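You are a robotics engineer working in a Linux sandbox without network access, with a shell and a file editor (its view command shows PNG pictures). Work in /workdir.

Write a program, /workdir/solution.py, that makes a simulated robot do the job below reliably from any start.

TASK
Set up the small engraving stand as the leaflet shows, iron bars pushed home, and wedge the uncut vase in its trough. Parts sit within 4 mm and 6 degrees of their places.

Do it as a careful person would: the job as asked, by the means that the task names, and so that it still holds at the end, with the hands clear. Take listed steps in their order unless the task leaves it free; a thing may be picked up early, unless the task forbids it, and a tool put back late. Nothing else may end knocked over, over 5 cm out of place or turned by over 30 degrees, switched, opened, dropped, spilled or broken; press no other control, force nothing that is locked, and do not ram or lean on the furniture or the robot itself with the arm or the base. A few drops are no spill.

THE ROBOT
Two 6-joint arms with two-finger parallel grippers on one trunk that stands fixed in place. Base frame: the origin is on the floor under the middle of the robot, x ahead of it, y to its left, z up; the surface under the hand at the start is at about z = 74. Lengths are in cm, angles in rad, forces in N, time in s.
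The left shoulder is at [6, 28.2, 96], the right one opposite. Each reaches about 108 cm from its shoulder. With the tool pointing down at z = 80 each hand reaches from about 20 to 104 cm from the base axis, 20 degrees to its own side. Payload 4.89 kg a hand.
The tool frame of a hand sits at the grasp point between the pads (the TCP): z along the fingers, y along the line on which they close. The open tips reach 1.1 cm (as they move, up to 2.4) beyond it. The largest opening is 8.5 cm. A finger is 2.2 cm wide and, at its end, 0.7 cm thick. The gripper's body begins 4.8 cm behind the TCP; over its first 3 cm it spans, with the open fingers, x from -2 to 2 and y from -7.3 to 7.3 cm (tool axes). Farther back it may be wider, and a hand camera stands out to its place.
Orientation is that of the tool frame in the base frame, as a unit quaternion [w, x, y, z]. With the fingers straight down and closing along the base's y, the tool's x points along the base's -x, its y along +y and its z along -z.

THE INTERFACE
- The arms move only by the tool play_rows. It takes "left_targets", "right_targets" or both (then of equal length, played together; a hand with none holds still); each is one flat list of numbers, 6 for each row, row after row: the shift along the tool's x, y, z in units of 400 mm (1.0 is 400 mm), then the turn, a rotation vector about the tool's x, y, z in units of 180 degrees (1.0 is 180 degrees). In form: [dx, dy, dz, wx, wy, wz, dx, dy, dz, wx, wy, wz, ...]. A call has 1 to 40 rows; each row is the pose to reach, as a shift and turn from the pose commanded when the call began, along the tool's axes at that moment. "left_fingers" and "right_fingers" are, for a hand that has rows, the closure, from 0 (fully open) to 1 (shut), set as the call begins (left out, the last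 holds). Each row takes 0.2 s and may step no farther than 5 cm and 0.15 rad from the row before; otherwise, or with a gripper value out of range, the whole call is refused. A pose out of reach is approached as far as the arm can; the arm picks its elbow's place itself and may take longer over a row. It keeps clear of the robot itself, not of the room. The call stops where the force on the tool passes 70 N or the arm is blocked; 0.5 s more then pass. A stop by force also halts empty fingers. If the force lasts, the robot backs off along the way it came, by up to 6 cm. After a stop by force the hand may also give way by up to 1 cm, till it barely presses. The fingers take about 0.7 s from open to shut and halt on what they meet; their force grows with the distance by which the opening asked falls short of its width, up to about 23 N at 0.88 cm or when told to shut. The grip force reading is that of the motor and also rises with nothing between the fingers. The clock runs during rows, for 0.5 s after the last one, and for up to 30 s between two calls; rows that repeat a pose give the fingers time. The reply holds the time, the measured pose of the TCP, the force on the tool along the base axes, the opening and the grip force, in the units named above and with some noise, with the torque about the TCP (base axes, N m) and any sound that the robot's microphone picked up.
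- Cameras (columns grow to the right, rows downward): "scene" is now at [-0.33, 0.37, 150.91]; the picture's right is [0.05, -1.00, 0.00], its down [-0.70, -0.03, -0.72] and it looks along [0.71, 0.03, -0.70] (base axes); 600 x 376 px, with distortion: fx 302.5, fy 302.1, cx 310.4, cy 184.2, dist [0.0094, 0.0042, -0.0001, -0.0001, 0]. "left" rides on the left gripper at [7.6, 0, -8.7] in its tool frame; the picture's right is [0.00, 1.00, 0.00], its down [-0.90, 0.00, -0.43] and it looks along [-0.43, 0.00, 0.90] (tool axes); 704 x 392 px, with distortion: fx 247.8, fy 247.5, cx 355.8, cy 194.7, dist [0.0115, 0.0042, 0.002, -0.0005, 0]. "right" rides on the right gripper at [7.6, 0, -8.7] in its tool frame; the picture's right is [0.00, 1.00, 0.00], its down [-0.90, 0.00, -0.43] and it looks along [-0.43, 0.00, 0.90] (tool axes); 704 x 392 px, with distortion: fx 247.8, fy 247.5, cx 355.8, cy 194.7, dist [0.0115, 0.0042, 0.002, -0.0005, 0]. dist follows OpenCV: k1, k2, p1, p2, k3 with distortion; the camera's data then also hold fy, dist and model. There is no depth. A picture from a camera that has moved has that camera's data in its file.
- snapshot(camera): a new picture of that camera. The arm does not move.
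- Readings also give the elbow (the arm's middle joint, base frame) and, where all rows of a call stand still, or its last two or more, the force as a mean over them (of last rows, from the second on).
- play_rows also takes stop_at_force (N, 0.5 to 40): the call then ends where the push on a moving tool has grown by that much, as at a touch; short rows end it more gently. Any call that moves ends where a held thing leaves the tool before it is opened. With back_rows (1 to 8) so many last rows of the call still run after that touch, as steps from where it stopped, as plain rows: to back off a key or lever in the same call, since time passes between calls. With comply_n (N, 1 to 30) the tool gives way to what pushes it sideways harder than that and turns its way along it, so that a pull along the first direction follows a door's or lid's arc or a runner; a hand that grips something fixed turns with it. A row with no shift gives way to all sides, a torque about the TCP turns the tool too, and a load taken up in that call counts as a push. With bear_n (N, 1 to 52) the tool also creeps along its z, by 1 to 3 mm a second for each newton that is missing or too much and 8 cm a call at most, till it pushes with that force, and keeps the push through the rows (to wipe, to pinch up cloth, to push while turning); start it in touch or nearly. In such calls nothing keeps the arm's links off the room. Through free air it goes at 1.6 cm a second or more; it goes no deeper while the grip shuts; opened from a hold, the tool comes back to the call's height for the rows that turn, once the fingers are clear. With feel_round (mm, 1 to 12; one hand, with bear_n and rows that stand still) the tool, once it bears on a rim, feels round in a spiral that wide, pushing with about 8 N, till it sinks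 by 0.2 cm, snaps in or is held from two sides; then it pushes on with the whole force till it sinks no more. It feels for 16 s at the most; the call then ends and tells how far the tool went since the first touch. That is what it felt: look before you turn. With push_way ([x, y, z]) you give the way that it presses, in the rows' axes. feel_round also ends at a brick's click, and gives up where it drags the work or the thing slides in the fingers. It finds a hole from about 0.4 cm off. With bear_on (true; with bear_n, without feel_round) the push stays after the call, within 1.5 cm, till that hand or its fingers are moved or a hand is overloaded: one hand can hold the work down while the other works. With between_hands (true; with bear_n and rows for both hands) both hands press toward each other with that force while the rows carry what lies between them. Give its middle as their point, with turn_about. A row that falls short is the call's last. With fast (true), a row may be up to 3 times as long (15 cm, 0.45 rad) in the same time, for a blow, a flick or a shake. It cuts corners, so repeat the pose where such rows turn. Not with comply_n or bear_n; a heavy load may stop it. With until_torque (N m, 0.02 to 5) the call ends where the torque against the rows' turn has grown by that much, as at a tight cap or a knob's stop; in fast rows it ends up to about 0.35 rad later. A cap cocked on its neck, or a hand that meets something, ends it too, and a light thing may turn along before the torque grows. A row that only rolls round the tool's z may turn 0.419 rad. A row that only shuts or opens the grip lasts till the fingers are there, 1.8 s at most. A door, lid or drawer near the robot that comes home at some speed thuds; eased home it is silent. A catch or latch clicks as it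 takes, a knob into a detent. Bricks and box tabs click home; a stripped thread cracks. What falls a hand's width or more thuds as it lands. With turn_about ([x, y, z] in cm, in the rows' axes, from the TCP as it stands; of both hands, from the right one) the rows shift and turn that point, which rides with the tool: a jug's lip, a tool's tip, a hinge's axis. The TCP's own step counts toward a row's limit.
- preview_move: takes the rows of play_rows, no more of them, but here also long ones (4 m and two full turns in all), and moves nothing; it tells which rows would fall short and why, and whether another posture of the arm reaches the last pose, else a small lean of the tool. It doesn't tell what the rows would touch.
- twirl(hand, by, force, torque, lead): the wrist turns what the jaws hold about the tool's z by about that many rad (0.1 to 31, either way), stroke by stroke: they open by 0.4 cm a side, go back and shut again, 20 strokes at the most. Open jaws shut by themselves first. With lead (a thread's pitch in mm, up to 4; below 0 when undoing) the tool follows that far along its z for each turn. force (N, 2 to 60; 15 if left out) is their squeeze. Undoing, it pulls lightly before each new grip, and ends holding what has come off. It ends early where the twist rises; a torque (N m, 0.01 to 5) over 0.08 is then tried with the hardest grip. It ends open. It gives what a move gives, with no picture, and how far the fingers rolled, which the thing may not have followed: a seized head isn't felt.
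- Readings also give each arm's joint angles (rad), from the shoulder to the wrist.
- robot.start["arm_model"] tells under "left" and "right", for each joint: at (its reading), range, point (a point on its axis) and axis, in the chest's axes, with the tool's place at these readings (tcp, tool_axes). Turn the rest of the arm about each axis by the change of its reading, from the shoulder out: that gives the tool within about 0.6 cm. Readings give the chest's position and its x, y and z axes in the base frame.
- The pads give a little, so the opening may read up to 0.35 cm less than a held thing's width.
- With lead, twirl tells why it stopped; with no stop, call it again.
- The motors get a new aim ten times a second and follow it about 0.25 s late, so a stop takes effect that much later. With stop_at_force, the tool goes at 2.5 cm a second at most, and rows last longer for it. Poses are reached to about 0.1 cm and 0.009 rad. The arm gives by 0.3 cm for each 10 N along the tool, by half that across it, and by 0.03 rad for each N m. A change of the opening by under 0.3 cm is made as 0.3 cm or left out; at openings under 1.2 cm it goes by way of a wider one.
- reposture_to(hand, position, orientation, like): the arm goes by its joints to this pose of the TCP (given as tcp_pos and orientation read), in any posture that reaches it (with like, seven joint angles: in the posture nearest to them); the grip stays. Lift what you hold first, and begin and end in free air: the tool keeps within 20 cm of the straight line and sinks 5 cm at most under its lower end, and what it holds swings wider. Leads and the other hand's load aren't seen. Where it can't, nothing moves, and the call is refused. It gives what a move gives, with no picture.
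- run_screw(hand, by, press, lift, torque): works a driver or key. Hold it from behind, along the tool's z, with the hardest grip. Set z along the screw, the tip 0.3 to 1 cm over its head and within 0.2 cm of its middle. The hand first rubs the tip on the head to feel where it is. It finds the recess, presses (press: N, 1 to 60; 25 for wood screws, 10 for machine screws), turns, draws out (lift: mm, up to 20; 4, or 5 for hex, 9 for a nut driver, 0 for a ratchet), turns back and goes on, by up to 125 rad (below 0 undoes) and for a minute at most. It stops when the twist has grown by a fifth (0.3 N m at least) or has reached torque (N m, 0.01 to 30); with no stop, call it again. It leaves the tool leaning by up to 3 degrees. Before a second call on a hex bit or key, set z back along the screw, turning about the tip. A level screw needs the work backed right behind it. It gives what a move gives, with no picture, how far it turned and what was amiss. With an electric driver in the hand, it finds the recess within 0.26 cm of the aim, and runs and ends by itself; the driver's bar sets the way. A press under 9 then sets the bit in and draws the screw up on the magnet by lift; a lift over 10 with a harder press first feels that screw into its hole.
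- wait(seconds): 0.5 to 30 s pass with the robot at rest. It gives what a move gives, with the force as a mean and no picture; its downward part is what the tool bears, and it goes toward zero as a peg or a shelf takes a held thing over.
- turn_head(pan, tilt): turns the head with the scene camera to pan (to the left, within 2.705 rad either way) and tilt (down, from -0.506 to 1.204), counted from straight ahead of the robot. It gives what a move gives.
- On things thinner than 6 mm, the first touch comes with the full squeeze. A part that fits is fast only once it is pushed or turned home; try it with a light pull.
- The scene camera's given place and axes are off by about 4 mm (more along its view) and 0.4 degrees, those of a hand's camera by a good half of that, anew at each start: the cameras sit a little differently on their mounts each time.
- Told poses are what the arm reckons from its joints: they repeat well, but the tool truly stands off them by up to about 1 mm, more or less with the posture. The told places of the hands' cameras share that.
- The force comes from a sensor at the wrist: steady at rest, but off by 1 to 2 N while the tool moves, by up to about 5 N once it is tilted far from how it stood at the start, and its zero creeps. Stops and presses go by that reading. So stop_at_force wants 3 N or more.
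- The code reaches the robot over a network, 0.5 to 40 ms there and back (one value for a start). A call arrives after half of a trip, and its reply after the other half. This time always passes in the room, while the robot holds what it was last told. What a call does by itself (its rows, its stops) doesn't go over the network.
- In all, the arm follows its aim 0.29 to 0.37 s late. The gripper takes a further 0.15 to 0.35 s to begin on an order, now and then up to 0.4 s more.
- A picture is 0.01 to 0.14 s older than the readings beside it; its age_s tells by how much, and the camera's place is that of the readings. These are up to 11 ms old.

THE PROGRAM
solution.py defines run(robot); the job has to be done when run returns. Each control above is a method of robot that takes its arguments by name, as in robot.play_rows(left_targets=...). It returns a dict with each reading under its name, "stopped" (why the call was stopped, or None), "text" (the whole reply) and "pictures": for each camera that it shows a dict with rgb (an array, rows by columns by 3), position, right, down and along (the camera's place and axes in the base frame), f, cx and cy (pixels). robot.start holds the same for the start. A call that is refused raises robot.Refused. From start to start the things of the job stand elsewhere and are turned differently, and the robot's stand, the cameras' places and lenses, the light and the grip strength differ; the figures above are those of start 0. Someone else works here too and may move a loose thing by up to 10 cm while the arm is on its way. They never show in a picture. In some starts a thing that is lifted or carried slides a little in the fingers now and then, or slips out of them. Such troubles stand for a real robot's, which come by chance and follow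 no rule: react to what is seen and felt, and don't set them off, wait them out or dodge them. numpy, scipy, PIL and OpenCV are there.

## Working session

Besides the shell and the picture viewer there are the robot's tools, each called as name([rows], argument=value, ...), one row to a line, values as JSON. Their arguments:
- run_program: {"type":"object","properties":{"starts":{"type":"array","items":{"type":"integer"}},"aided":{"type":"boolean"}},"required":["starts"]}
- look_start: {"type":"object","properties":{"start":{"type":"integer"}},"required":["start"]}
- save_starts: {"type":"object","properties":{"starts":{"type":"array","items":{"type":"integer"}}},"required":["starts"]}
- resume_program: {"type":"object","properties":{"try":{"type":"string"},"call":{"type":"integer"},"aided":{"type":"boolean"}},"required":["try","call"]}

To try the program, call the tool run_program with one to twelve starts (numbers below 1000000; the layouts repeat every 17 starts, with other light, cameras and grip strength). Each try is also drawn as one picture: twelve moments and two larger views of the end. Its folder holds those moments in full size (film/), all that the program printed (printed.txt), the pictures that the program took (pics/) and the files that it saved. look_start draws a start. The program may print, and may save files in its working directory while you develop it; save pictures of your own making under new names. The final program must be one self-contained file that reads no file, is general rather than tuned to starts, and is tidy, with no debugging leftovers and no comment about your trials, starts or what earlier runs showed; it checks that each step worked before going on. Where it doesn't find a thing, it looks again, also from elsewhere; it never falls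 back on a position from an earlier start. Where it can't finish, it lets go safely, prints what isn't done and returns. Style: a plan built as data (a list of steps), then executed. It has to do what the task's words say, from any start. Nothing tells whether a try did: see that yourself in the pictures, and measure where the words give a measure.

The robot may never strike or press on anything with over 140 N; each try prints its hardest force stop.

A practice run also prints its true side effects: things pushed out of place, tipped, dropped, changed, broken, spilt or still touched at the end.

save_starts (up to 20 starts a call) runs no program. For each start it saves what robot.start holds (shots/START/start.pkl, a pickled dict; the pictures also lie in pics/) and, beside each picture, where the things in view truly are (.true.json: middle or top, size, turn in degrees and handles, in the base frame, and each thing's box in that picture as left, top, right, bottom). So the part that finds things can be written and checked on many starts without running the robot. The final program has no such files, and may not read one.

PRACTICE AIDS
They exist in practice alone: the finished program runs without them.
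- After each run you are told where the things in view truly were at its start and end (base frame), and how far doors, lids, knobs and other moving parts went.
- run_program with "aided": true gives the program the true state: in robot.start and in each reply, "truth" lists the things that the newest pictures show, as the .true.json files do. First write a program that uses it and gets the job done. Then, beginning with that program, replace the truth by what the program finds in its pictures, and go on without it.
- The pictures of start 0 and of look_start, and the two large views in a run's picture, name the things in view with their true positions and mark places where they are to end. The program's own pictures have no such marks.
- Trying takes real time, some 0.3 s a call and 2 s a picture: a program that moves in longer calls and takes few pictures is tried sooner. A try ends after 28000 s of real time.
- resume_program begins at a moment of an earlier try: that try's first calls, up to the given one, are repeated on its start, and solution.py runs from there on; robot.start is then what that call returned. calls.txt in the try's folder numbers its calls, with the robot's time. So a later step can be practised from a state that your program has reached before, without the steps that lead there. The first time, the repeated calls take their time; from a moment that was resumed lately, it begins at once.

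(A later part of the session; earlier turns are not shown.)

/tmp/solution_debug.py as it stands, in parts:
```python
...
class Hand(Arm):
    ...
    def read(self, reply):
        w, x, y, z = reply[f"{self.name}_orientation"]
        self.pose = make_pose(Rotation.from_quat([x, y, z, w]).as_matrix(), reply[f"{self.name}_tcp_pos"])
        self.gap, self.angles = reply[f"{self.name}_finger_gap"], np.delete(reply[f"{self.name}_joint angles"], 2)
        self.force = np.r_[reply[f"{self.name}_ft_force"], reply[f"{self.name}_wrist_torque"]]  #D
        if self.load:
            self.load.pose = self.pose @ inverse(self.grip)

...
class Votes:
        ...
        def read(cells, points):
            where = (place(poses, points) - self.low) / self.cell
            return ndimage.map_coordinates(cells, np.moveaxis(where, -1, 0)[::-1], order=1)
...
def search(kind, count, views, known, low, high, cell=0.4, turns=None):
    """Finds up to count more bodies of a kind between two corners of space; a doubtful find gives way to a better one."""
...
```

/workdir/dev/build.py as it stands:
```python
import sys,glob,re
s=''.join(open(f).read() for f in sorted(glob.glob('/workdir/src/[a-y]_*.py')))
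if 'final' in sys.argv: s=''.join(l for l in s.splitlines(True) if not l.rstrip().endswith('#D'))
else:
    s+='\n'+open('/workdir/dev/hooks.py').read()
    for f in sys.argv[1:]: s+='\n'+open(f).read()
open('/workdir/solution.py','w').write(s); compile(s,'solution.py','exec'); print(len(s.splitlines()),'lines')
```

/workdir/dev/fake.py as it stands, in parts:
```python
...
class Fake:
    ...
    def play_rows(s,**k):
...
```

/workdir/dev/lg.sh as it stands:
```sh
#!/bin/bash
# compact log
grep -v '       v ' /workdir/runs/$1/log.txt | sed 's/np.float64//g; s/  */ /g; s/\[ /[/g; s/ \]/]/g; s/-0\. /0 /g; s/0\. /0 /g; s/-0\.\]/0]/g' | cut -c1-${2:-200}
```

```bash
cd /workdir
cat > solution.py <<'E'
import numpy as np
from scipy.spatial.transform import Rotation as R
def pose(r):
    q=r['left_orientation']; T=np.eye(4); T[:3,:3]=R.from_quat([*q[1:],q[0]]).as_matrix(); T[:3,3]=r['left_tcp_pos']; return T
def state(robot):
    p = robot.snapshot(camera="left"); S={}
    for t in p['truth']:
        c=np.array(t['centre'])-(71.5,5,0)
        if 'bearer' in t['name'] and c[1]<0: S['bearer']=c.round(1).tolist()
        if 'iron' in t['name']: S['bar'+'RL'[int(c[1]>0)]]=c.round(1).tolist()[0]
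        if 'plank' in t['name']: S['plank']=c.round(1).tolist()
    return S
def go(robot,r,target,step,**o):
    T=pose(r); d=T[:3,:3].T@(target-T[:3,3]); n=max(1,int(np.ceil(np.linalg.norm(d)/step)))
    rows=[x for k in list(range(1,n+1))+[n]*(not o) for x in (*(d*k/n/40),0,0,0)]
    return robot.play_rows(left_targets=[float(x) for x in rows],**o)
def run(robot):
    r=robot.start; top=np.array(r['left_tcp_pos'])-(0.03,0,1.0); rng=np.random.default_rng(1)
    for i in range(40):
        o=np.r_[rng.uniform(-.15,.15,2),0]
        r=go(robot,r,top+o,.5)
        r=go(robot,r,top+o-(0,0,2.3),.15,stop_at_force=5)
        S=state(robot)
        print(i,o[:2].round(2),'z',r['left_tcp_pos'][2],r['left_ft_force'],'STOP' if r['stopped'] else '',S)
        if S.get('bearer',[0,0,0])[2]>88: return
        r=go(robot,r,np.r_[r['left_tcp_pos'][:2],top[2]],.5)
E
```

```text
(no output)
```

resume_program(try="018_start61", call=453, aided=true)

```text
start 61: the program ran to its end; ended at 1293 s after 160 calls; force stops 0; side effects: st cleat is still touched; picture: runs/021_start61/film.png
truly, at the start (base frame, cm): stand leg middle [82.2, 39.9, 79.6], turned 106.0 degrees; stand leg middle [58.2, 13.4, 79.6], turned -48.0 degrees; stand leg middle [59.8, 19.9, 79.6], turned 100.0 degrees; stand leg middle [67.2, 24.8, 79.6], turned 120.0 degrees; cross bearer middle [85.8, 8.7, 76.7], turned -178.0 degrees; cross bearer middle [56.8, -5.6, 76.7], turned 128.0 degrees; trough plank middle [68.4, -26.8, 76.1], turned -2.0 degrees; iron bar middle [52.6, 36.6, 74.7], turned 178.0 degrees; iron bar middle [67.6, 47.5, 74.7], turned -90.0 degrees; cleat middle [56.9, -14.1, 77.3], turned 71.0 degrees; uncut vase middle [67.5, -34.5, 77.9], turned -90.0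 degrees; wedge middle [87.0, -2.0, 75.4], turned 124.0 degrees
truly, at the end (base frame, cm): stand leg middle [67.0, -3.5, 80.8], turned -90.0 degrees; stand leg middle [67.0, 13.5, 80.8], turned 180.0 degrees; stand leg middle [76.0, 13.5, 80.8], turned 89.0 degrees; cross bearer middle [71.5, -3.5, 87.5], turned -90.0 degrees; cross bearer middle [71.5, 13.4, 87.5], turned 90.0 degrees; trough plank middle [71.5, 4.9, 89.3], turned 90.0 degrees; iron bar middle [68.9, -3.5, 88.8], turned -90.0 degrees; iron bar middle [69.5, 13.4, 88.8], turned -90.0 degrees; cleat middle [71.7, 18.7, 95.2], turned 90.0 degrees; uncut vase middle [67.5, -34.5, 77.9], turned -90.0 degrees; wedge middle [86.9, 57.2, 75.4], turned -150.0 degrees; leaflet middle [104.3, 11.9, 87.3], turned -100.0 degrees
 -2.0}
21 [ 0.03 -0.07] z 97.87 [0.5, -1.0, 1.1] STOP {'bearer': [0.0, -8.5, 87.5], 'plank': [0.0, -0.1, 89.3], 'barR': -2.6, 'barL': -2.0}
22 [0.1 0. ] z 97.84 [-0.8, -1.2, 0.5] STOP {'bearer': [0.0, -8.5, 87.5], 'plank': [0.0, -0.1, 89.3], 'barR': -2.6, 'barL': -2.0}
23 [0.   0.08] z 96.34 [0.8, -1.8, 0.8]  {'bearer': [0.0, -8.5, 87.5], 'plank': [0.0, -0.1, 89.3], 'barR': -2.6, 'barL': -2.0}
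24 [-0.11  0.1 ] z 96.31 [1.1, -1.1, 0.2]  {'bearer': [0.0, -8.5, 87.5], 'plank': [0.0, -0.1, 89.3], 'barR': -2.6, 'barL': -2.0}
25 [0.05 0.09] z 97.8 [0.8, -2.0, 0.5] STOP {'bearer': [0.0, -8.5, 87.5], 'plank': [0.0, -0.1, 89.3], 'barR': -2.6, 'barL': -2.0}
26 [-0.09  0.09] z 96.34 [0.2, -1.5, 0.0]  {'bearer': [0.0, -8.5, 87.5], 'plank': [0.0, -0.1, 89.3], 'barR': -2.6, 'barL': -2.0}
27 [-0.09 -0.13] z 97.78 [1.0, -1.0, -0.3] STOP {'bearer': [0.0, -8.5, 87.5], 'plank': [0.0, -0.1, 89.3], 'barR': -2.6, 'barL': -2.0}
28 [0.11 0.11] z 97.85 [-0.5, -1.6, 0.5] STOP {'bearer': [0.0, -8.5, 87.5], 'plank': [0.0, -0.1, 89.3], 'barR': -2.6, 'barL': -2.0}
29 [ 0.11 -0.01] z 97.85 [-0.3, -1.4, 0.8] STOP {'bearer': [0.0, -8.5, 87.5], 'plank': [0.0, -0.1, 89.3], 'barR': -2.6, 'barL': -2.0}
30 [-0.07 -0.15] z 97.83 [0.1, -0.2, 1.3] STOP {'bearer': [0.0, -8.5, 87.5], 'plank': [0.0, -0.1, 89.3], 'barR': -2.6, 'barL': -2.0}
31 [0.04 0.07] z 97.8 [0.8, -1.3, 0.4] STOP {'bearer': [0.0, -8.5, 87.5], 'plank': [0.0, -0.1, 89.3], 'barR': -2.6, 'barL': -2.0}
32 [ 0.1  -0.07] z 97.87 [0.6, -1.7, 0.8] STOP {'bearer': [0.0, -8.5, 87.5], 'plank': [0.0, -0.1, 89.3], 'barR': -2.6, 'barL': -2.0}
33 [-0.09  0.04] z 96.36 [0.7, -1.5, -0.2]  {'bearer': [0.0, -8.5, 87.5], 'plank': [0.0, -0.1, 89.3], 'barR': -2.6, 'barL': -2.0}
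34 [0.09 0.14] z 97.86 [-0.1, -0.7, 0.5] STOP {'bearer': [0.0, -8.5, 87.5], 'plank': [0.0, -0.1, 89.3], 'barR': -2.6, 'barL': -2.0}
35 [-0.1  -0.01] z 96.33 [0.8, -1.0, 0.3]  {'bearer': [0.0, -8.5, 87.5], 'plank': [0.0, -0.1, 89.3], 'barR': -2.6, 'barL': -2.0}
36 [ 0.12 -0.02] z 97.88 [-0.4, -1.2, 0.8] STOP {'bearer': [0.0, -8.5, 87.5], 'plank': [0.0, -0.1, 89.3], 'barR': -2.6, 'barL': -2.0}
37 [ 0.03 -0.14] z 97.86 [0.0, 0.0, 0.5] STOP {'bearer': [0.0, -8.5, 87.5], 'plank': [0.0, -0.1, 89.3], 'barR': -2.6, 'barL': -2.0}
38 [0.05 0.13] z 97.82 [0.9, -2.3, 1.0] STOP {'bearer': [0.0, -8.5, 87.5], 'plank': [0.0, -0.1, 89.3], 'barR': -2.6, 'barL': -2.0}
39 [0.1  0.12] z 97.92 [0.0, -1.0, 0.1] STOP {'bearer': [0.0, -8.5, 87.5], 'plank': [0.0, -0.1, 89.3], 'barR': -2.6, 'barL': -2.0}
```

```bash
cd /workdir && head -24 runs/021_start61/printed.txt | cut -c1-170; sed -n 1,189p src/b_shapes.py | grep -n -A14 -i "def plank\|def cleat\|def wedge\|def tenon\|def leg\|def bearer" | cut -c1-190 | head -90
```

```text
0 [0.   0.14] z 96.29 [0.7, -1.3, 0.3]  {'bearer': [0.0, -8.5, 87.5], 'plank': [0.0, 0.0, 89.3], 'barR': -2.6, 'barL': -2.0}
1 [-0.11  0.13] z 96.3 [0.8, -0.9, 0.0]  {'bearer': [0.0, -8.5, 87.5], 'plank': [0.0, 0.0, 89.3], 'barR': -2.6, 'barL': -2.0}
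2 [-0.06 -0.02] z 97.75 [0.7, -0.5, -0.3] STOP {'bearer': [0.0, -8.5, 87.5], 'plank': [0.0, 0.0, 89.3], 'barR': -2.6, 'barL': -2.0}
3 [ 0.1  -0.03] z 97.88 [0.0, -0.8, 0.6] STOP {'bearer': [0.0, -8.5, 87.5], 'plank': [0.0, 0.0, 89.3], 'barR': -2.6, 'barL': -2.0}
4 [ 0.01 -0.14] z 97.85 [1.3, -0.7, 1.1] STOP {'bearer': [0.0, -8.5, 87.5], 'plank': [0.0, 0.0, 89.3], 'barR': -2.6, 'barL': -2.0}
5 [0.08 0.01] z 97.8 [0.0, -1.2, 0.9] STOP {'bearer': [0.0, -8.5, 87.5], 'plank': [0.0, 0.0, 89.3], 'barR': -2.6, 'barL': -2.0}
6 [-0.05  0.09] z 96.3 [0.4, -1.0, -0.3]  {'bearer': [0.0, -8.5, 87.5], 'plank': [0.0, 0.0, 89.3], 'barR': -2.6, 'barL': -2.0}
7 [-0.06 -0.01] z 96.31 [1.1, -0.2, -0.1]  {'bearer': [0.0, -8.5, 87.5], 'plank': [0.0, -0.1, 89.3], 'barR': -2.6, 'barL': -2.0}
8 [-0.11 -0.03] z 96.33 [0.5, -1.2, 0.6]  {'bearer': [0.0, -8.5, 87.5], 'plank': [0.0, -0.1, 89.3], 'barR': -2.6, 'barL': -2.0}
9 [-0.09 -0.07] z 96.31 [2.2, -0.9, -0.4]  {'bearer': [0.0, -8.6, 87.5], 'plank': [0.0, -0.1, 89.3], 'barR': -2.6, 'barL': -2.0}
10 [ 0.08 -0.07] z 97.86 [1.1, -0.9, 0.8] STOP {'bearer': [0.0, -8.5, 87.5], 'plank': [0.0, -0.1, 89.3], 'barR': -2.6, 'barL': -2.0}
11 [-0.    0.14] z 97.81 [1.0, -0.9, 0.8] STOP {'bearer': [0.0, -8.5, 87.5], 'plank': [0.0, -0.1, 89.3], 'barR': -2.6, 'barL': -2.0}
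12 [0.14 0.07] z 97.96 [0.1, -0.8, 0.1] STOP {'bearer': [0.0, -8.5, 87.5], 'plank': [0.0, -0.1, 89.3], 'barR': -2.6, 'barL': -2.0}
13 [ 0.01 -0.07] z 97.85 [0.7, -0.6, 1.5] STOP {'bearer': [0.0, -8.5, 87.5], 'plank': [0.0, -0.1, 89.3], 'barR': -2.6, 'barL': -2.0}
14 [-0.1   0.14] z 96.36 [0.7, -1.6, 0.2]  {'bearer': [0.0, -8.5, 87.5], 'plank': [0.0, 0.0, 89.3], 'barR': -2.6, 'barL': -2.0}
15 [ 0.   -0.12] z 97.85 [0.4, -1.2, 1.1] STOP {'bearer': [0.0, -8.5, 87.5], 'plank': [0.0, 0.0, 89.3], 'barR': -2.6, 'barL': -2.0}
16 [0.04 0.08] z 97.81 [-0.7, -0.7, 0.9] STOP {'bearer': [0.0, -8.5, 87.5], 'plank': [0.0, 0.0, 89.3], 'barR': -2.6, 'barL': -2.0}
17 [0.03 0.13] z 97.79 [-0.4, -1.6, 1.1] STOP {'bearer': [0.0, -8.5, 87.5], 'plank': [0.0, 0.0, 89.3], 'barR': -2.6, 'barL': -2.0}
18 [-0.14  0.01] z 96.3 [0.5, -1.4, -0.5]  {'bearer': [0.0, -8.5, 87.5], 'plank': [0.0, 0.0, 89.3], 'barR': -2.6, 'barL': -2.0}
19 [-0.01 -0.13] z 97.84 [1.2, 0.9, 2.0] STOP {'bearer': [0.0, -8.5, 87.5], 'plank': [0.0, -0.1, 89.3], 'barR': -2.6, 'barL': -2.0}
20 [0.04 0.11] z 97.86 [0.1, -1.5, 0.7] STOP {'bearer': [0.0, -8.5, 87.5], 'plank': [0.0, -0.1, 89.3], 'barR': -2.6, 'barL': -2.0}
21 [ 0.03 -0.07] z 97.87 [0.5, -1.0, 1.1] STOP {'bearer': [0.0, -8.5, 87.5], 'plank': [0.0, -0.1, 89.3], 'barR': -2.6, 'barL': -2.0}
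22 [0.1 0. ] z 97.84 [-0.8, -1.2, 0.5] STOP {'bearer': [0.0, -8.5, 87.5], 'plank': [0.0, -0.1, 89.3], 'barR': -2.6, 'barL': -2.0}
23 [0.   0.08] z 96.34 [0.8, -1.8, 0.8]  {'bearer': [0.0, -8.5, 87.5], 'plank': [0.0, -0.1, 89.3], 'barR': -2.6, 'barL': -2.0}
124:def tenon(x, y, shoulder, end):
125-    """The two blocks of a light tenon with its chamfered end."""
126-    chamfer = end - 0.25 * np.sign(end - shoulder)
127-    inset = [(r[0] + 0.25, r[1] - 0.25) if isinstance(r, tuple) else r - 0.25 for r in (x, y)]
128-    return [block(x, y, (shoulder, chamfer)), block(x, y, (chamfer, end), *inset)]
129-
130-
131-def around(middle, half):
132-    return (middle - half, middle + half)
133-
134-
135-def of(material, blocks):
136-    return [(material, corners) for corners in blocks]
137-
138-
```

```bash
cd /workdir && python - <<'E'
s=open('solution.py').read()
s=s[:s.index('def run')]+'''def run(robot):
    r=robot.start; top=np.array(r['left_tcp_pos'])
    print(state(robot))
    for i in range(4):
        robot.wait(seconds=3); print('wait',state(robot))
    for d in np.arange(1.0,3.4,0.15):
        r=go(robot,r,top-(0,0,d),.15,stop_at_force=5)
        print(r['left_tcp_pos'],r['left_ft_force'],'STOP' if r['stopped'] else '',state(robot))
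'''
open('solution.py','w').write(s)
E
dev/lg.sh 018_start61 200 | awk '/^\[135 /{f=1} f' | awk '/^\[157 /{exit} 1' | grep -v shown | cut -c1-200
```

```text
[135 886|158] in place left bar [-0.09 -0.02 0.09] [-0.2 0.2 0.3]
[135 886|159] in place plank [0.09 -0.02 0.08] [0 -0.1 -0.1]
[135 886|160] survey 15 base [71.54 4.99 73.94] [('vase', 'err[0.01 -0.04 -0.06]'), ('cleat', 'err[0.03 -0.03 0.]'), ('bar', 'err[-0.06 0.03 -0.01]'), ('wedge', 'err[0.03 0.18 0.]')]
[135 886|162] right bar left cost 5.3 from [52.5 36.6 74.7] tilt 1 -> 0 w 1.0 open 2.0 at [0 -0.5 -2.3]
[136 898|162] hover bar moved 0.12
[136 906|162] gripped gap 0.96 of 1.00 [0.06 0.01 -0.03] [0.3 -1.2 1.6 0.21 0.06 0.] False
[136 914|162] carried [0.8 -1.2 -0.7 0.2 0.14 0.01]
[136 917|162] watch True [-2.81 -15.95 13.57]
[138 917|162] sight 1 [-0.03 0.01 -0.07] [-0.2 -0.2 -0.2] ['err[0.08 -0.03 -0.06]']
[138 934|162] insert right bar (0, 0) left [0.08 -0.03 -0.02] [-0.2 -0.5 0.2 0.07 0.05 0.01]
[140 934|162] holds 0.64 11.9
[140 936|162] opened [0.3 -0.4 0.1 0.04 0.06 0.01]
[142 941|163] in place right bar [-3.97 -0.03 -0.05] [-0.2 -0.3 0.1]
[142 967|163] push right bar pushed 4.09 of 3.97 [-1.8 -0.4 0.9 -0.03 0.07 -0.02]
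```

resume_program(try="018_start61", call=453, aided=true)

```text
start 61: the program ran to its end; ended at 1108 s after 41 calls; force stops 0; side effects: st cleat is still touched; picture: runs/022_start61/film.png
truly, at the start (base frame, cm): stand leg middle [82.2, 39.9, 79.6], turned 106.0 degrees; stand leg middle [58.2, 13.4, 79.6], turned -48.0 degrees; stand leg middle [59.8, 19.9, 79.6], turned 100.0 degrees; stand leg middle [67.2, 24.8, 79.6], turned 120.0 degrees; cross bearer middle [85.8, 8.7, 76.7], turned -178.0 degrees; cross bearer middle [56.8, -5.6, 76.7], turned 128.0 degrees; trough plank middle [68.4, -26.8, 76.1], turned -2.0 degrees; iron bar middle [52.6, 36.6, 74.7], turned 178.0 degrees; iron bar middle [67.6, 47.5, 74.7], turned -90.0 degrees; cleat middle [56.9, -14.1, 77.3], turned 71.0 degrees; uncut vase middle [67.5, -34.5, 77.9], turned -90.0 degrees; wedge middle [87.0, -2.0, 75.4], turned 124.0 degrees
truly, at the end (base frame, cm): stand leg middle [67.0, -3.5, 80.8], turned -90.0 degrees; stand leg middle [67.0, 13.5, 80.8], turned 180.0 degrees; stand leg middle [76.0, 13.5, 80.8], turned 89.0 degrees; cross bearer middle [71.5, -3.5, 87.5], turned -91.0 degrees; cross bearer middle [71.5, 13.4, 87.5], turned 90.0 degrees; trough plank middle [71.5, 4.9, 89.3], turned 90.0 degrees; iron bar middle [68.9, -3.5, 88.8], turned -91.0 degrees; iron bar middle [69.5, 13.4, 88.8], turned -90.0 degrees; cleat middle [71.7, 18.5, 93.0], turned 90.0 degrees; uncut vase middle [67.5, -34.5, 77.9], turned -90.0 degrees; wedge middle [86.9, 57.2, 75.4], turned -150.0 degrees; leaflet middle [104.3, 11.9, 87.3], turned -100.0 degrees
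{'bearer': [0.0, -8.5, 87.5], 'plank': [0.1, -0.1, 89.3], 'barR': -2.0, 'barL': -2.0}
wait {'bearer': [0.0, -8.5, 87.5], 'plank': [0.1, -0.1, 89.3], 'barR': -2.0, 'barL': -2.0}
wait {'bearer': [0.0, -8.5, 87.5], 'plank': [0.1, -0.1, 89.3], 'barR': -2.0, 'barL': -2.0}
wait {'bearer': [0.0, -8.5, 87.5], 'plank': [0.1, -0.1, 89.3], 'barR': -2.0, 'barL': -2.0}
wait {'bearer': [0.0, -8.5, 87.5], 'plank': [0.1, -0.1, 89.3], 'barR': -2.0, 'barL': -2.0}
[71.75, 18.54, 98.68] [0.7, -1.6, -0.2]  {'bearer': [0.0, -8.5, 87.5], 'plank': [0.1, -0.1, 89.3], 'barR': -2.0, 'barL': -2.0}
[71.75, 18.57, 98.47] [0.7, -1.6, 0.7]  {'bearer': [0.0, -8.5, 87.5], 'plank': [0.1, -0.1, 89.3], 'barR': -2.0, 'barL': -2.0}
[71.75, 18.56, 98.29] [1.0, -1.8, 0.4]  {'bearer': [0.0, -8.5, 87.5], 'plank': [0.1, -0.1, 89.3], 'barR': -2.0, 'barL': -2.0}
[71.75, 18.49, 98.12] [0.4, -1.7, 0.0]  {'bearer': [0.0, -8.5, 87.5], 'plank': [0.1, -0.1, 89.3], 'barR': -2.0, 'barL': -2.0}
[71.75, 18.49, 97.99] [0.9, -1.3, 0.0]  {'bearer': [0.0, -8.5, 87.5], 'plank': [0.1, -0.1, 89.3], 'barR': -2.0, 'barL': -2.0}
[71.76, 18.61, 97.87] [0.8, -1.8, -0.2]  {'bearer': [0.0, -8.5, 87.5], 'plank': [0.1, -0.1, 89.3], 'barR': -2.0, 'barL': -2.0}
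[71.75, 18.5, 97.69] [0.8, -0.5, 0.2]  {'bearer': [0.0, -8.5, 87.5], 'plank': [0.0, -0.1, 89.3], 'barR': -2.6, 'barL': -2.0}
[71.76, 18.53, 97.6] [-0.2, -0.6, 0.4]  {'bearer': [0.0, -8.5, 87.5], 'plank': [0.0, -0.1, 89.3], 'barR': -2.6, 'barL': -2.0}
[71.69, 18.51, 97.37] [0.4, -0.9, 1.0]  {'bearer': [0.0, -8.5, 87.5], 'plank': [0.0, -0.1, 89.3], 'barR': -2.6, 'barL': -2.0}
[71.77, 18.63, 97.23] [0.6, -1.6, 1.5]  {'bearer': [0.0, -8.5, 87.5], 'plank': [0.0, -0.1, 89.3], 'barR': -2.6, 'barL': -2.0}
[71.75, 18.54, 97.12] [0.5, -1.6, 0.5]  {'bearer': [0.0, -8.5, 87.5], 'plank': [0.0, -0.1, 89.3], 'barR': -2.6, 'barL': -2.0}
[71.77, 18.53, 96.95] [0.7, -1.9, 0.6]  {'bearer': [0.0, -8.5, 87.5], 'plank': [0.0, -0.1, 89.3], 'barR': -2.6, 'barL': -2.0}
[71.72, 18.54, 96.82] [0.7, -1.6, 0.4]  {'bearer': [0.0, -8.5, 87.5], 'plank': [0.0, -0.1, 89.3], 'barR': -2.6, 'barL': -2.0}
[71.72, 18.52, 96.63] [1.0, -1.9, 0.5]  {'bearer': [0.0, -8.5, 87.5], 'plank': [0.0, -0.1, 89.3], 'barR': -2.6, 'barL': -2.0}
[71.73, 18.52, 96.48] [0.9, -1.5, -0.3]  {'bearer': [0.0, -8.5, 87.5], 'plank': [0.0, -0.1, 89.3], 'barR': -2.6, 'barL': -2.0}
[71.79, 18.54, 96.37] [0.8, -1.7, -0.2]  {'bearer': [0.0, -8.5, 87.5], 'plank': [0.0, -0.1, 89.3], 'barR': -2.6, 'barL': -2.0}
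```

```bash
cd /workdir && cat > /tmp/bars.py <<'E'
import re,glob
for d in sorted(glob.glob('runs/01[78]_start*')):
    ev={'left':[],'right':[]}
    for l in open(d+'/log.txt'):
        m=re.search(r'push (\w+) bar pushed ([-\d.]+) of ([-\d.]+) \[\s*([-\d.]+)',l)
        if m: ev[m[1]].append('P(%+.2f,%s)'%(float(m[2])-float(m[3]),m[4]))
        m=re.search(r'in place (\w+) bar \[\s*([-\d.]+)',l)
        if m: ev[m[1]].append('%.2f'%float(m[2]))
    print(d[-2:],'L',' '.join(ev['left'][1:12]),'| R',' '.join(ev['right'][1:12]))
E
python /tmp/bars.py; grep -n -B1 -A12 '"bar"' src/b_shapes.py | cut -c1-170 | head -50
```

```text
48 L P(+0.06,-1.2) -0.08 -0.03 -0.04 | R P(+0.11,-1.5) -0.01 -0.04
49 L P(+0.12,-2.2) -0.05 -0.07 -0.06 -0.08 -0.07 | R P(+0.16,-2.1) -0.02 -0.48 P(+0.17,-3.9) -0.05 -0.01
50 L  | R 
51 L P(+0.09,-2.) -0.07 -0.01 -0.05 | R P(+0.08,0.) -0.01 -0.04
52 L P(+0.06,-2.3) -0.06 0.03 -0.00 0.02 0.02 | R P(+0.10,-2.4) -0.08 -0.46 P(+0.15,-3.4) -0.00 -0.04
53 L P(+0.08,-2.1) -0.07 -0.06 | R P(+0.06,-0.5) -0.10
54 L P(+0.11,-2.5) -0.05 0.03 -0.06 -0.07 -0.03 -0.05 | R P(+0.12,-2.5) -0.00 -0.35 P(+0.11,-3.4) -0.05 -0.00 -0.01
55 L P(+0.14,-1.9) -0.02 -0.04 0.00 -0.03 -0.05 -0.02 -0.03 | R P(+0.05,-1.4) -0.10 -0.01 -0.04 -0.06 -0.02 -0.05
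56 L P(+0.06,-2.4) -0.10 -0.05 -0.10 -0.07 | R P(+0.03,0.) -0.35 P(+0.22,-1.5) -0.08 -0.03
57 L P(+0.13,-3.2) -0.09 -0.04 -0.02 -0.09 | R P(+0.05,-0.5) -0.06 -0.10
58 L P(+0.05,-2.1) -0.10 -0.07 -0.04 -0.09 -0.08 | R P(+0.12,-1.9) -0.02 -0.85 P(+0.14,-3.6) -0.07 -0.01
59 L P(+0.12,-2.8) -0.07 -0.51 P(+0.14,-2.4) 0.01 -0.06 -0.01 | R P(+0.13,-2.9) -0.04 -0.04 -0.08 -0.03
60 L P(+0.10,-2.) -0.07 0.00 -0.01 | R P(+0.06,-2.) -0.09 -0.03
61 L P(+0.07,-1.5) -0.09 -0.02 0.00 -0.00 -0.00 0.02 0.00 -0.01 0.01 0.00 | R P(+0.12,-1.8) -0.03 -1.04 -0.85
62 L -3.79 P(+0.06,-1.8) -0.07 -0.09 -0.06 -0.06 -0.09 -0.07 -0.07 -0.09 -0.06 | R 
63 L P(+0.10,-1.4) -0.05 -0.05 -0.03 -0.02 -0.06 | R P(+0.05,-1.5) -0.02 -0.02 -0.03 -0.06
64 L P(+0.12,-2.8) -0.12 -0.03 -0.04 | R P(+0.11,-3.1) -0.03 -0.05
65 L P(+0.06,-2.5) -0.09 -0.93 P(+0.14,-2.9) 0.02 -0.04 0.00 -0.01 | R P(+0.07,-3.) -0.03 -0.05 -0.50 P(+0.18,-3.7) 0.01 -0.03
66 L P(+0.08,0.7) -0.08 -0.05 -0.08 -0.05 | R P(+0.03,-0.7) -0.08 -0.10 -0.09
67 L -2.47 -3.85 P(+0.04,-2.) -0.01 -0.01 | R P(+0.15,-3.6) -0.07 -0.02 -0.02
68 L P(+0.06,-0.9) -0.10 -0.02 -0.02 | R P(+0.06,-2.4) -0.04 0.04
69 L P(+0.12,-2.2) -0.05 -0.41 P(+0.21,-2.3) -0.03 -0.09 | R P(+0.13,-2.6) -0.08 -0.01 -0.05
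70 L P(+0.12,-1.3) -0.08 -0.04 -0.07 | R P(+0.09,-2.4) -0.07 -0.05
71 L P(+0.09,-1.7) -0.07 -0.01 0.00 | R P(+0.09,-1.1) -0.08 -0.07
158-                       (13.6, 0, 2.1, Z, 1.05), (8.5, 0, -2.1, -Z, 0.5), (8.5, 2.8, -0.4, Y, 0.6), (8.5, -2.8, -0.4, -Y, 0.6))]),
159:    "bar": Lathed([("iron", [(-8.75, 0.5), (-4.3, 0.5)]), ("iron", [(-4.3, 0.8), (-3.9, 0.8)]),
160-                   ("iron", [(-3.9, 0.5), (8.25, 0.5), (8.75, 0.25)])],
161-                  [(-8.75, 0.5, -1), (-4.3, 0.8, -1), (-3.9, 0.8, 1), (8.75, 0.25, 1)],
162-                  rests=[(0, -1, 0.025)], flips=[turn(Y, 180)]),
163-    "cleat": Shape([("walnut", block(1.2, 2.4, (-1.5, 3.3)))] + of("pine", tenon(0.7, 1.0, -1.5, -3.3)),
164-                   rests=(-Z, Z, X, Y), twins=HALF_TURNS, flips=[shift(z=1.8) @ turn(X, 180)], rounding=0.15),
165-    "wedge": Shape([("red", block((-1.4, 0.4), 1.4, (-2.6, 4.4), top_x=1.4))]
166-                   + of("red", tenon((-1.1, 0.3), 1.0, -2.6, -4.4)),
167-                   rests=(-X, (7, 0, -1), Y, -Y, Z, -Z), rounding=0.05,
168-                   flips=[shift(-0.31) @ turn(unit(Z + X / 14), 180) @ shift(0.31), shift(-0.8) @ turn(Z, 180)]),
169-    "vase": Lathed([("gold", [(-12.05, 2.85), (-11.55, 2.85)]),
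170-                    ("black", [(-11.55, 2.6), (-10.9, 2.05), (-10.1, 1.72), (2, 2.85), (2.8, 2.7), (3.6, 2.2)]),
171-                    ("gold", [(3.6, 2.2), (4.25, 2.0)]), ("black", [(4.25, 1.75), (5.3, 1.3), (6.75, 1.2)]),
```

```bash
cd /workdir && cat > solution.py <<'E'
import numpy as np
from scipy.spatial.transform import Rotation as R
C=np.array([71.5,5,0])
def pose(r,h):
    q=r[h+'_orientation']; T=np.eye(4); T[:3,:3]=R.from_quat([*q[1:],q[0]]).as_matrix(); T[:3,3]=r[h+'_tcp_pos']; return T
def state(robot):
    p = robot.snapshot(camera="left"); S={}
    for t in p['truth']:
        c=np.array(t['centre'])-C
        if 'bearer' in t['name'] and c[1]<0: S['z']=round(c[2],1)
        if 'iron' in t['name']: S['RL'[int(c[1]>0)]]=round(c[0],1)
        if 'plank' in t['name']: S['p']=round(c[0],1)
    return {k:float(v) for k,v in S.items()}
last={}
def go(robot,h,targets,step,**o):
    T=pose(last['r'],h); rows=[]; a=T[:3,3]
    for b in targets:
        n=max(1,int(np.ceil(np.linalg.norm(b-a)/step)))
        rows+=[(*(T[:3,:3].T@(a+(b-a)*k/n-T[:3,3])/40),0,0,0) for k in range(1,n+1)]; a=b
    if not o: rows.append(rows[-1])
    last['r']=robot.play_rows(**{h+'_targets':[float(x) for r in rows for x in r]},**o); return last['r']
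def run(robot):
    r=last['r']=robot.start; top=np.array(r['left_tcp_pos'])-(0.03,0,1.0); rng=np.random.default_rng(1)
    go(robot,'right',[np.array(r['right_tcp_pos'])+(0,-6,10)],2,right_fingers=1.0)
    q=R.from_matrix(np.array([[0,-1,0],[-1,0,0],[0,0,-1.]]).T).as_quat()
    last['r']=robot.reposture_to(hand='right',position=(C+(0,-8.5,104)).tolist(),orientation=[q[3],*q[:3]])
    P=lambda x,z: C+(x,-8.5,z)
    for i in range(30):
        over=[0.15,-0.08][i%2]
        go(robot,'right',[P(9.2,99),P(9.2,89.75)],2)
        go(robot,'right',[P(7.65,89.75)],.1,stop_at_force=6)
        go(robot,'right',[P(9.2,89.75),P(9.2,99),P(-14,99),P(-14,89.75)],2)
        a=state(robot)
        f=go(robot,'right',[P(-12.1+over,89.75)],.1,stop_at_force=6)
        go(robot,'right',[P(-12.9,89.75)],.1)
        go(robot,'right',[P(-14,89.75),P(-14,99)],1)
        b=state(robot)
        for o in ((-.1,.05,0),(.02,.1,0)):
            go(robot,'left',[top+o],.5)
            r=go(robot,'left',[top+o-(0,0,1.5)],.15,stop_at_force=5)
            go(robot,'left',[np.r_[r['left_tcp_pos'][:2],top[2]]],.5)
        c=state(robot)
        print(i,over,round(f['right_tcp_pos'][0]-71.5+12.1,2),f['right_ft_force'][0],a['R'],b,c)
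        if c['z']>88: return
E
```

```text
(no output)
```

resume_program(try="018_start61", call=453, aided=true)

```text
start 61: the program ran to its end; ended at 2125 s after 452 calls; force stops 0; side effects: st cleat is still touched; picture: runs/023_start61/film.png
truly, at the start (base frame, cm): stand leg middle [82.2, 39.9, 79.6], turned 106.0 degrees; stand leg middle [58.2, 13.4, 79.6], turned -48.0 degrees; stand leg middle [59.8, 19.9, 79.6], turned 100.0 degrees; stand leg middle [67.2, 24.8, 79.6], turned 120.0 degrees; cross bearer middle [85.8, 8.7, 76.7], turned -178.0 degrees; cross bearer middle [56.8, -5.6, 76.7], turned 128.0 degrees; trough plank middle [68.4, -26.8, 76.1], turned -2.0 degrees; iron bar middle [52.6, 36.6, 74.7], turned 178.0 degrees; iron bar middle [67.6, 47.5, 74.7], turned -90.0 degrees; cleat middle [56.9, -14.1, 77.3], turned 71.0 degrees; uncut vase middle [67.5, -34.5, 77.9], turned -90.0 degrees; wedge middle [87.0, -2.0, 75.4], turned 124.0 degrees
truly, at the end (base frame, cm): stand leg middle [67.0, -3.5, 80.8], turned -89.0 degrees; stand leg middle [67.0, 13.5, 80.8], turned -179.0 degrees; stand leg middle [76.0, 13.5, 80.8], turned 89.0 degrees; cross bearer middle [71.5, -3.5, 87.5], turned -89.0 degrees; cross bearer middle [71.5, 13.5, 87.5], turned 90.0 degrees; trough plank middle [71.5, 5.0, 89.3], turned 90.0 degrees; iron bar middle [69.3, -3.5, 88.8], turned -89.0 degrees; iron bar middle [69.3, 13.5, 88.8], turned 90.0 degrees; cleat middle [71.6, 18.5, 94.8], turned 90.0 degrees; uncut vase middle [67.5, -34.5, 77.9], turned -90.0 degrees; wedge middle [86.9, 57.2, 75.4], turned -150.0 degrees; leaflet middle [104.3, 11.9, 87.3], turned -100.0 degrees
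.5, 'p': 0.0, 'R': -2.2, 'L': -2.2}
8 0.15 0.13 -2.3 -2.3 {'z': 87.5, 'p': 0.0, 'R': -2.0, 'L': -2.2} {'z': 87.5, 'p': 0.0, 'R': -2.0, 'L': -2.2}
9 -0.08 -0.09 -0.6 -2.3 {'z': 87.5, 'p': 0.0, 'R': -2.2, 'L': -2.2} {'z': 87.5, 'p': 0.0, 'R': -2.2, 'L': -2.2}
10 0.15 0.11 -1.4 -2.4 {'z': 87.5, 'p': 0.0, 'R': -2.0, 'L': -2.2} {'z': 87.5, 'p': 0.0, 'R': -2.0, 'L': -2.2}
11 -0.08 -0.08 -0.8 -2.3 {'z': 87.5, 'p': 0.0, 'R': -2.2, 'L': -2.2} {'z': 87.5, 'p': 0.0, 'R': -2.2, 'L': -2.2}
12 0.15 0.14 -2.5 -2.3 {'z': 87.5, 'p': 0.0, 'R': -2.0, 'L': -2.2} {'z': 87.5, 'p': 0.0, 'R': -2.0, 'L': -2.2}
13 -0.08 -0.12 -1.0 -2.4 {'z': 87.5, 'p': 0.0, 'R': -2.2, 'L': -2.2} {'z': 87.5, 'p': 0.0, 'R': -2.2, 'L': -2.2}
14 0.15 0.13 -2.4 -2.3 {'z': 87.5, 'p': 0.0, 'R': -2.0, 'L': -2.2} {'z': 87.5, 'p': 0.0, 'R': -2.0, 'L': -2.2}
15 -0.08 -0.07 -0.8 -2.3 {'z': 87.5, 'p': 0.0, 'R': -2.2, 'L': -2.2} {'z': 87.5, 'p': 0.0, 'R': -2.2, 'L': -2.2}
16 0.15 0.12 -2.5 -2.3 {'z': 87.5, 'p': 0.0, 'R': -2.0, 'L': -2.2} {'z': 87.5, 'p': -0.1, 'R': -2.7, 'L': -2.2}
17 -0.08 -0.14 -0.9 -2.7 {'z': 87.5, 'p': -0.1, 'R': -2.2, 'L': -2.2} {'z': 87.5, 'p': -0.1, 'R': -2.2, 'L': -2.2}
18 0.15 0.12 -2.7 -2.3 {'z': 87.5, 'p': 0.0, 'R': -2.0, 'L': -2.2} {'z': 87.5, 'p': 0.0, 'R': -2.0, 'L': -2.2}
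19 -0.08 -0.07 -1.2 -2.3 {'z': 87.5, 'p': 0.0, 'R': -2.2, 'L': -2.2} {'z': 87.5, 'p': 0.0, 'R': -2.2, 'L': -2.2}
20 0.15 0.11 -3.0 -2.4 {'z': 87.5, 'p': 0.0, 'R': -2.0, 'L': -2.2} {'z': 87.5, 'p': 0.0, 'R': -2.4, 'L': -2.2}
21 -0.08 -0.11 -0.7 -2.4 {'z': 87.5, 'p': 0.0, 'R': -2.2, 'L': -2.2} {'z': 87.5, 'p': 0.0, 'R': -2.2, 'L': -2.2}
22 0.15 0.14 -2.6 -2.3 {'z': 87.5, 'p': 0.0, 'R': -2.1, 'L': -2.2} {'z': 87.5, 'p': 0.0, 'R': -2.1, 'L': -2.2}
23 -0.08 -0.11 -1.2 -2.3 {'z': 87.5, 'p': 0.0, 'R': -2.2, 'L': -2.2} {'z': 87.5, 'p': 0.0, 'R': -2.2, 'L': -2.2}
24 0.15 0.1 -2.9 -2.3 {'z': 87.5, 'p': 0.0, 'R': -2.0, 'L': -2.2} {'z': 87.5, 'p': 0.0, 'R': -2.0, 'L': -2.2}
25 -0.08 -0.13 -1.0 -2.3 {'z': 87.5, 'p': 0.0, 'R': -2.2, 'L': -2.2} {'z': 87.5, 'p': 0.0, 'R': -2.2, 'L': -2.2}
26 0.15 0.12 -3.1 -2.3 {'z': 87.5, 'p': 0.0, 'R': -2.0, 'L': -2.2} {'z': 87.5, 'p': 0.0, 'R': -2.9, 'L': -2.2}
27 -0.08 -0.09 -1.6 -2.9 {'z': 87.5, 'p': 0.0, 'R': -2.2, 'L': -2.2} {'z': 87.5, 'p': 0.0, 'R': -2.2, 'L': -2.2}
28 0.15 0.11 -2.9 -2.3 {'z': 87.5, 'p': 0.0, 'R': -2.0, 'L': -2.2} {'z': 87.5, 'p': 0.0, 'R': -2.0, 'L': -2.2}
29 -0.08 -0.11 -1.6 -2.3 {'z': 87.5, 'p': 0.0, 'R': -2.2, 'L': -2.2} {'z': 87.5, 'p': 0.0, 'R': -2.2, 'L': -2.2}
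```

```bash
cd /workdir && head -9 runs/023_start61/printed.txt
```

```text
0 0.15 0.12 -1.7 -2.3 {'z': 87.5, 'p': 0.1, 'R': -2.0, 'L': -2.0} {'z': 87.5, 'p': 0.1, 'R': -2.0, 'L': -2.0}
1 -0.08 -0.06 -0.5 -2.3 {'z': 87.5, 'p': 0.1, 'R': -2.1, 'L': -2.0} {'z': 87.5, 'p': 0.0, 'R': -2.1, 'L': -2.0}
2 0.15 0.15 -2.0 -2.3 {'z': 87.5, 'p': 0.0, 'R': -2.0, 'L': -2.0} {'z': 87.5, 'p': 0.0, 'R': -2.0, 'L': -2.0}
3 -0.08 -0.12 -0.3 -2.3 {'z': 87.5, 'p': 0.0, 'R': -2.2, 'L': -2.0} {'z': 87.5, 'p': 0.0, 'R': -2.2, 'L': -2.2}
4 0.15 0.1 -1.7 -2.3 {'z': 87.5, 'p': 0.0, 'R': -2.0, 'L': -2.2} {'z': 87.5, 'p': 0.0, 'R': -2.0, 'L': -2.2}
5 -0.08 -0.06 -0.5 -2.4 {'z': 87.5, 'p': 0.0, 'R': -2.2, 'L': -2.2} {'z': 87.5, 'p': 0.0, 'R': -2.2, 'L': -2.2}
6 0.15 0.1 -1.7 -2.4 {'z': 87.5, 'p': 0.0, 'R': -2.0, 'L': -2.2} {'z': 87.5, 'p': 0.0, 'R': -2.0, 'L': -2.2}
7 -0.08 -0.14 -0.5 -2.3 {'z': 87.5, 'p': 0.0, 'R': -2.2, 'L': -2.2} {'z': 87.5, 'p': 0.0, 'R': -2.2, 'L': -2.2}
8 0.15 0.13 -2.3 -2.3 {'z': 87.5, 'p': 0.0, 'R': -2.0, 'L': -2.2} {'z': 87.5, 'p': 0.0, 'R': -2.0, 'L': -2.2}
```

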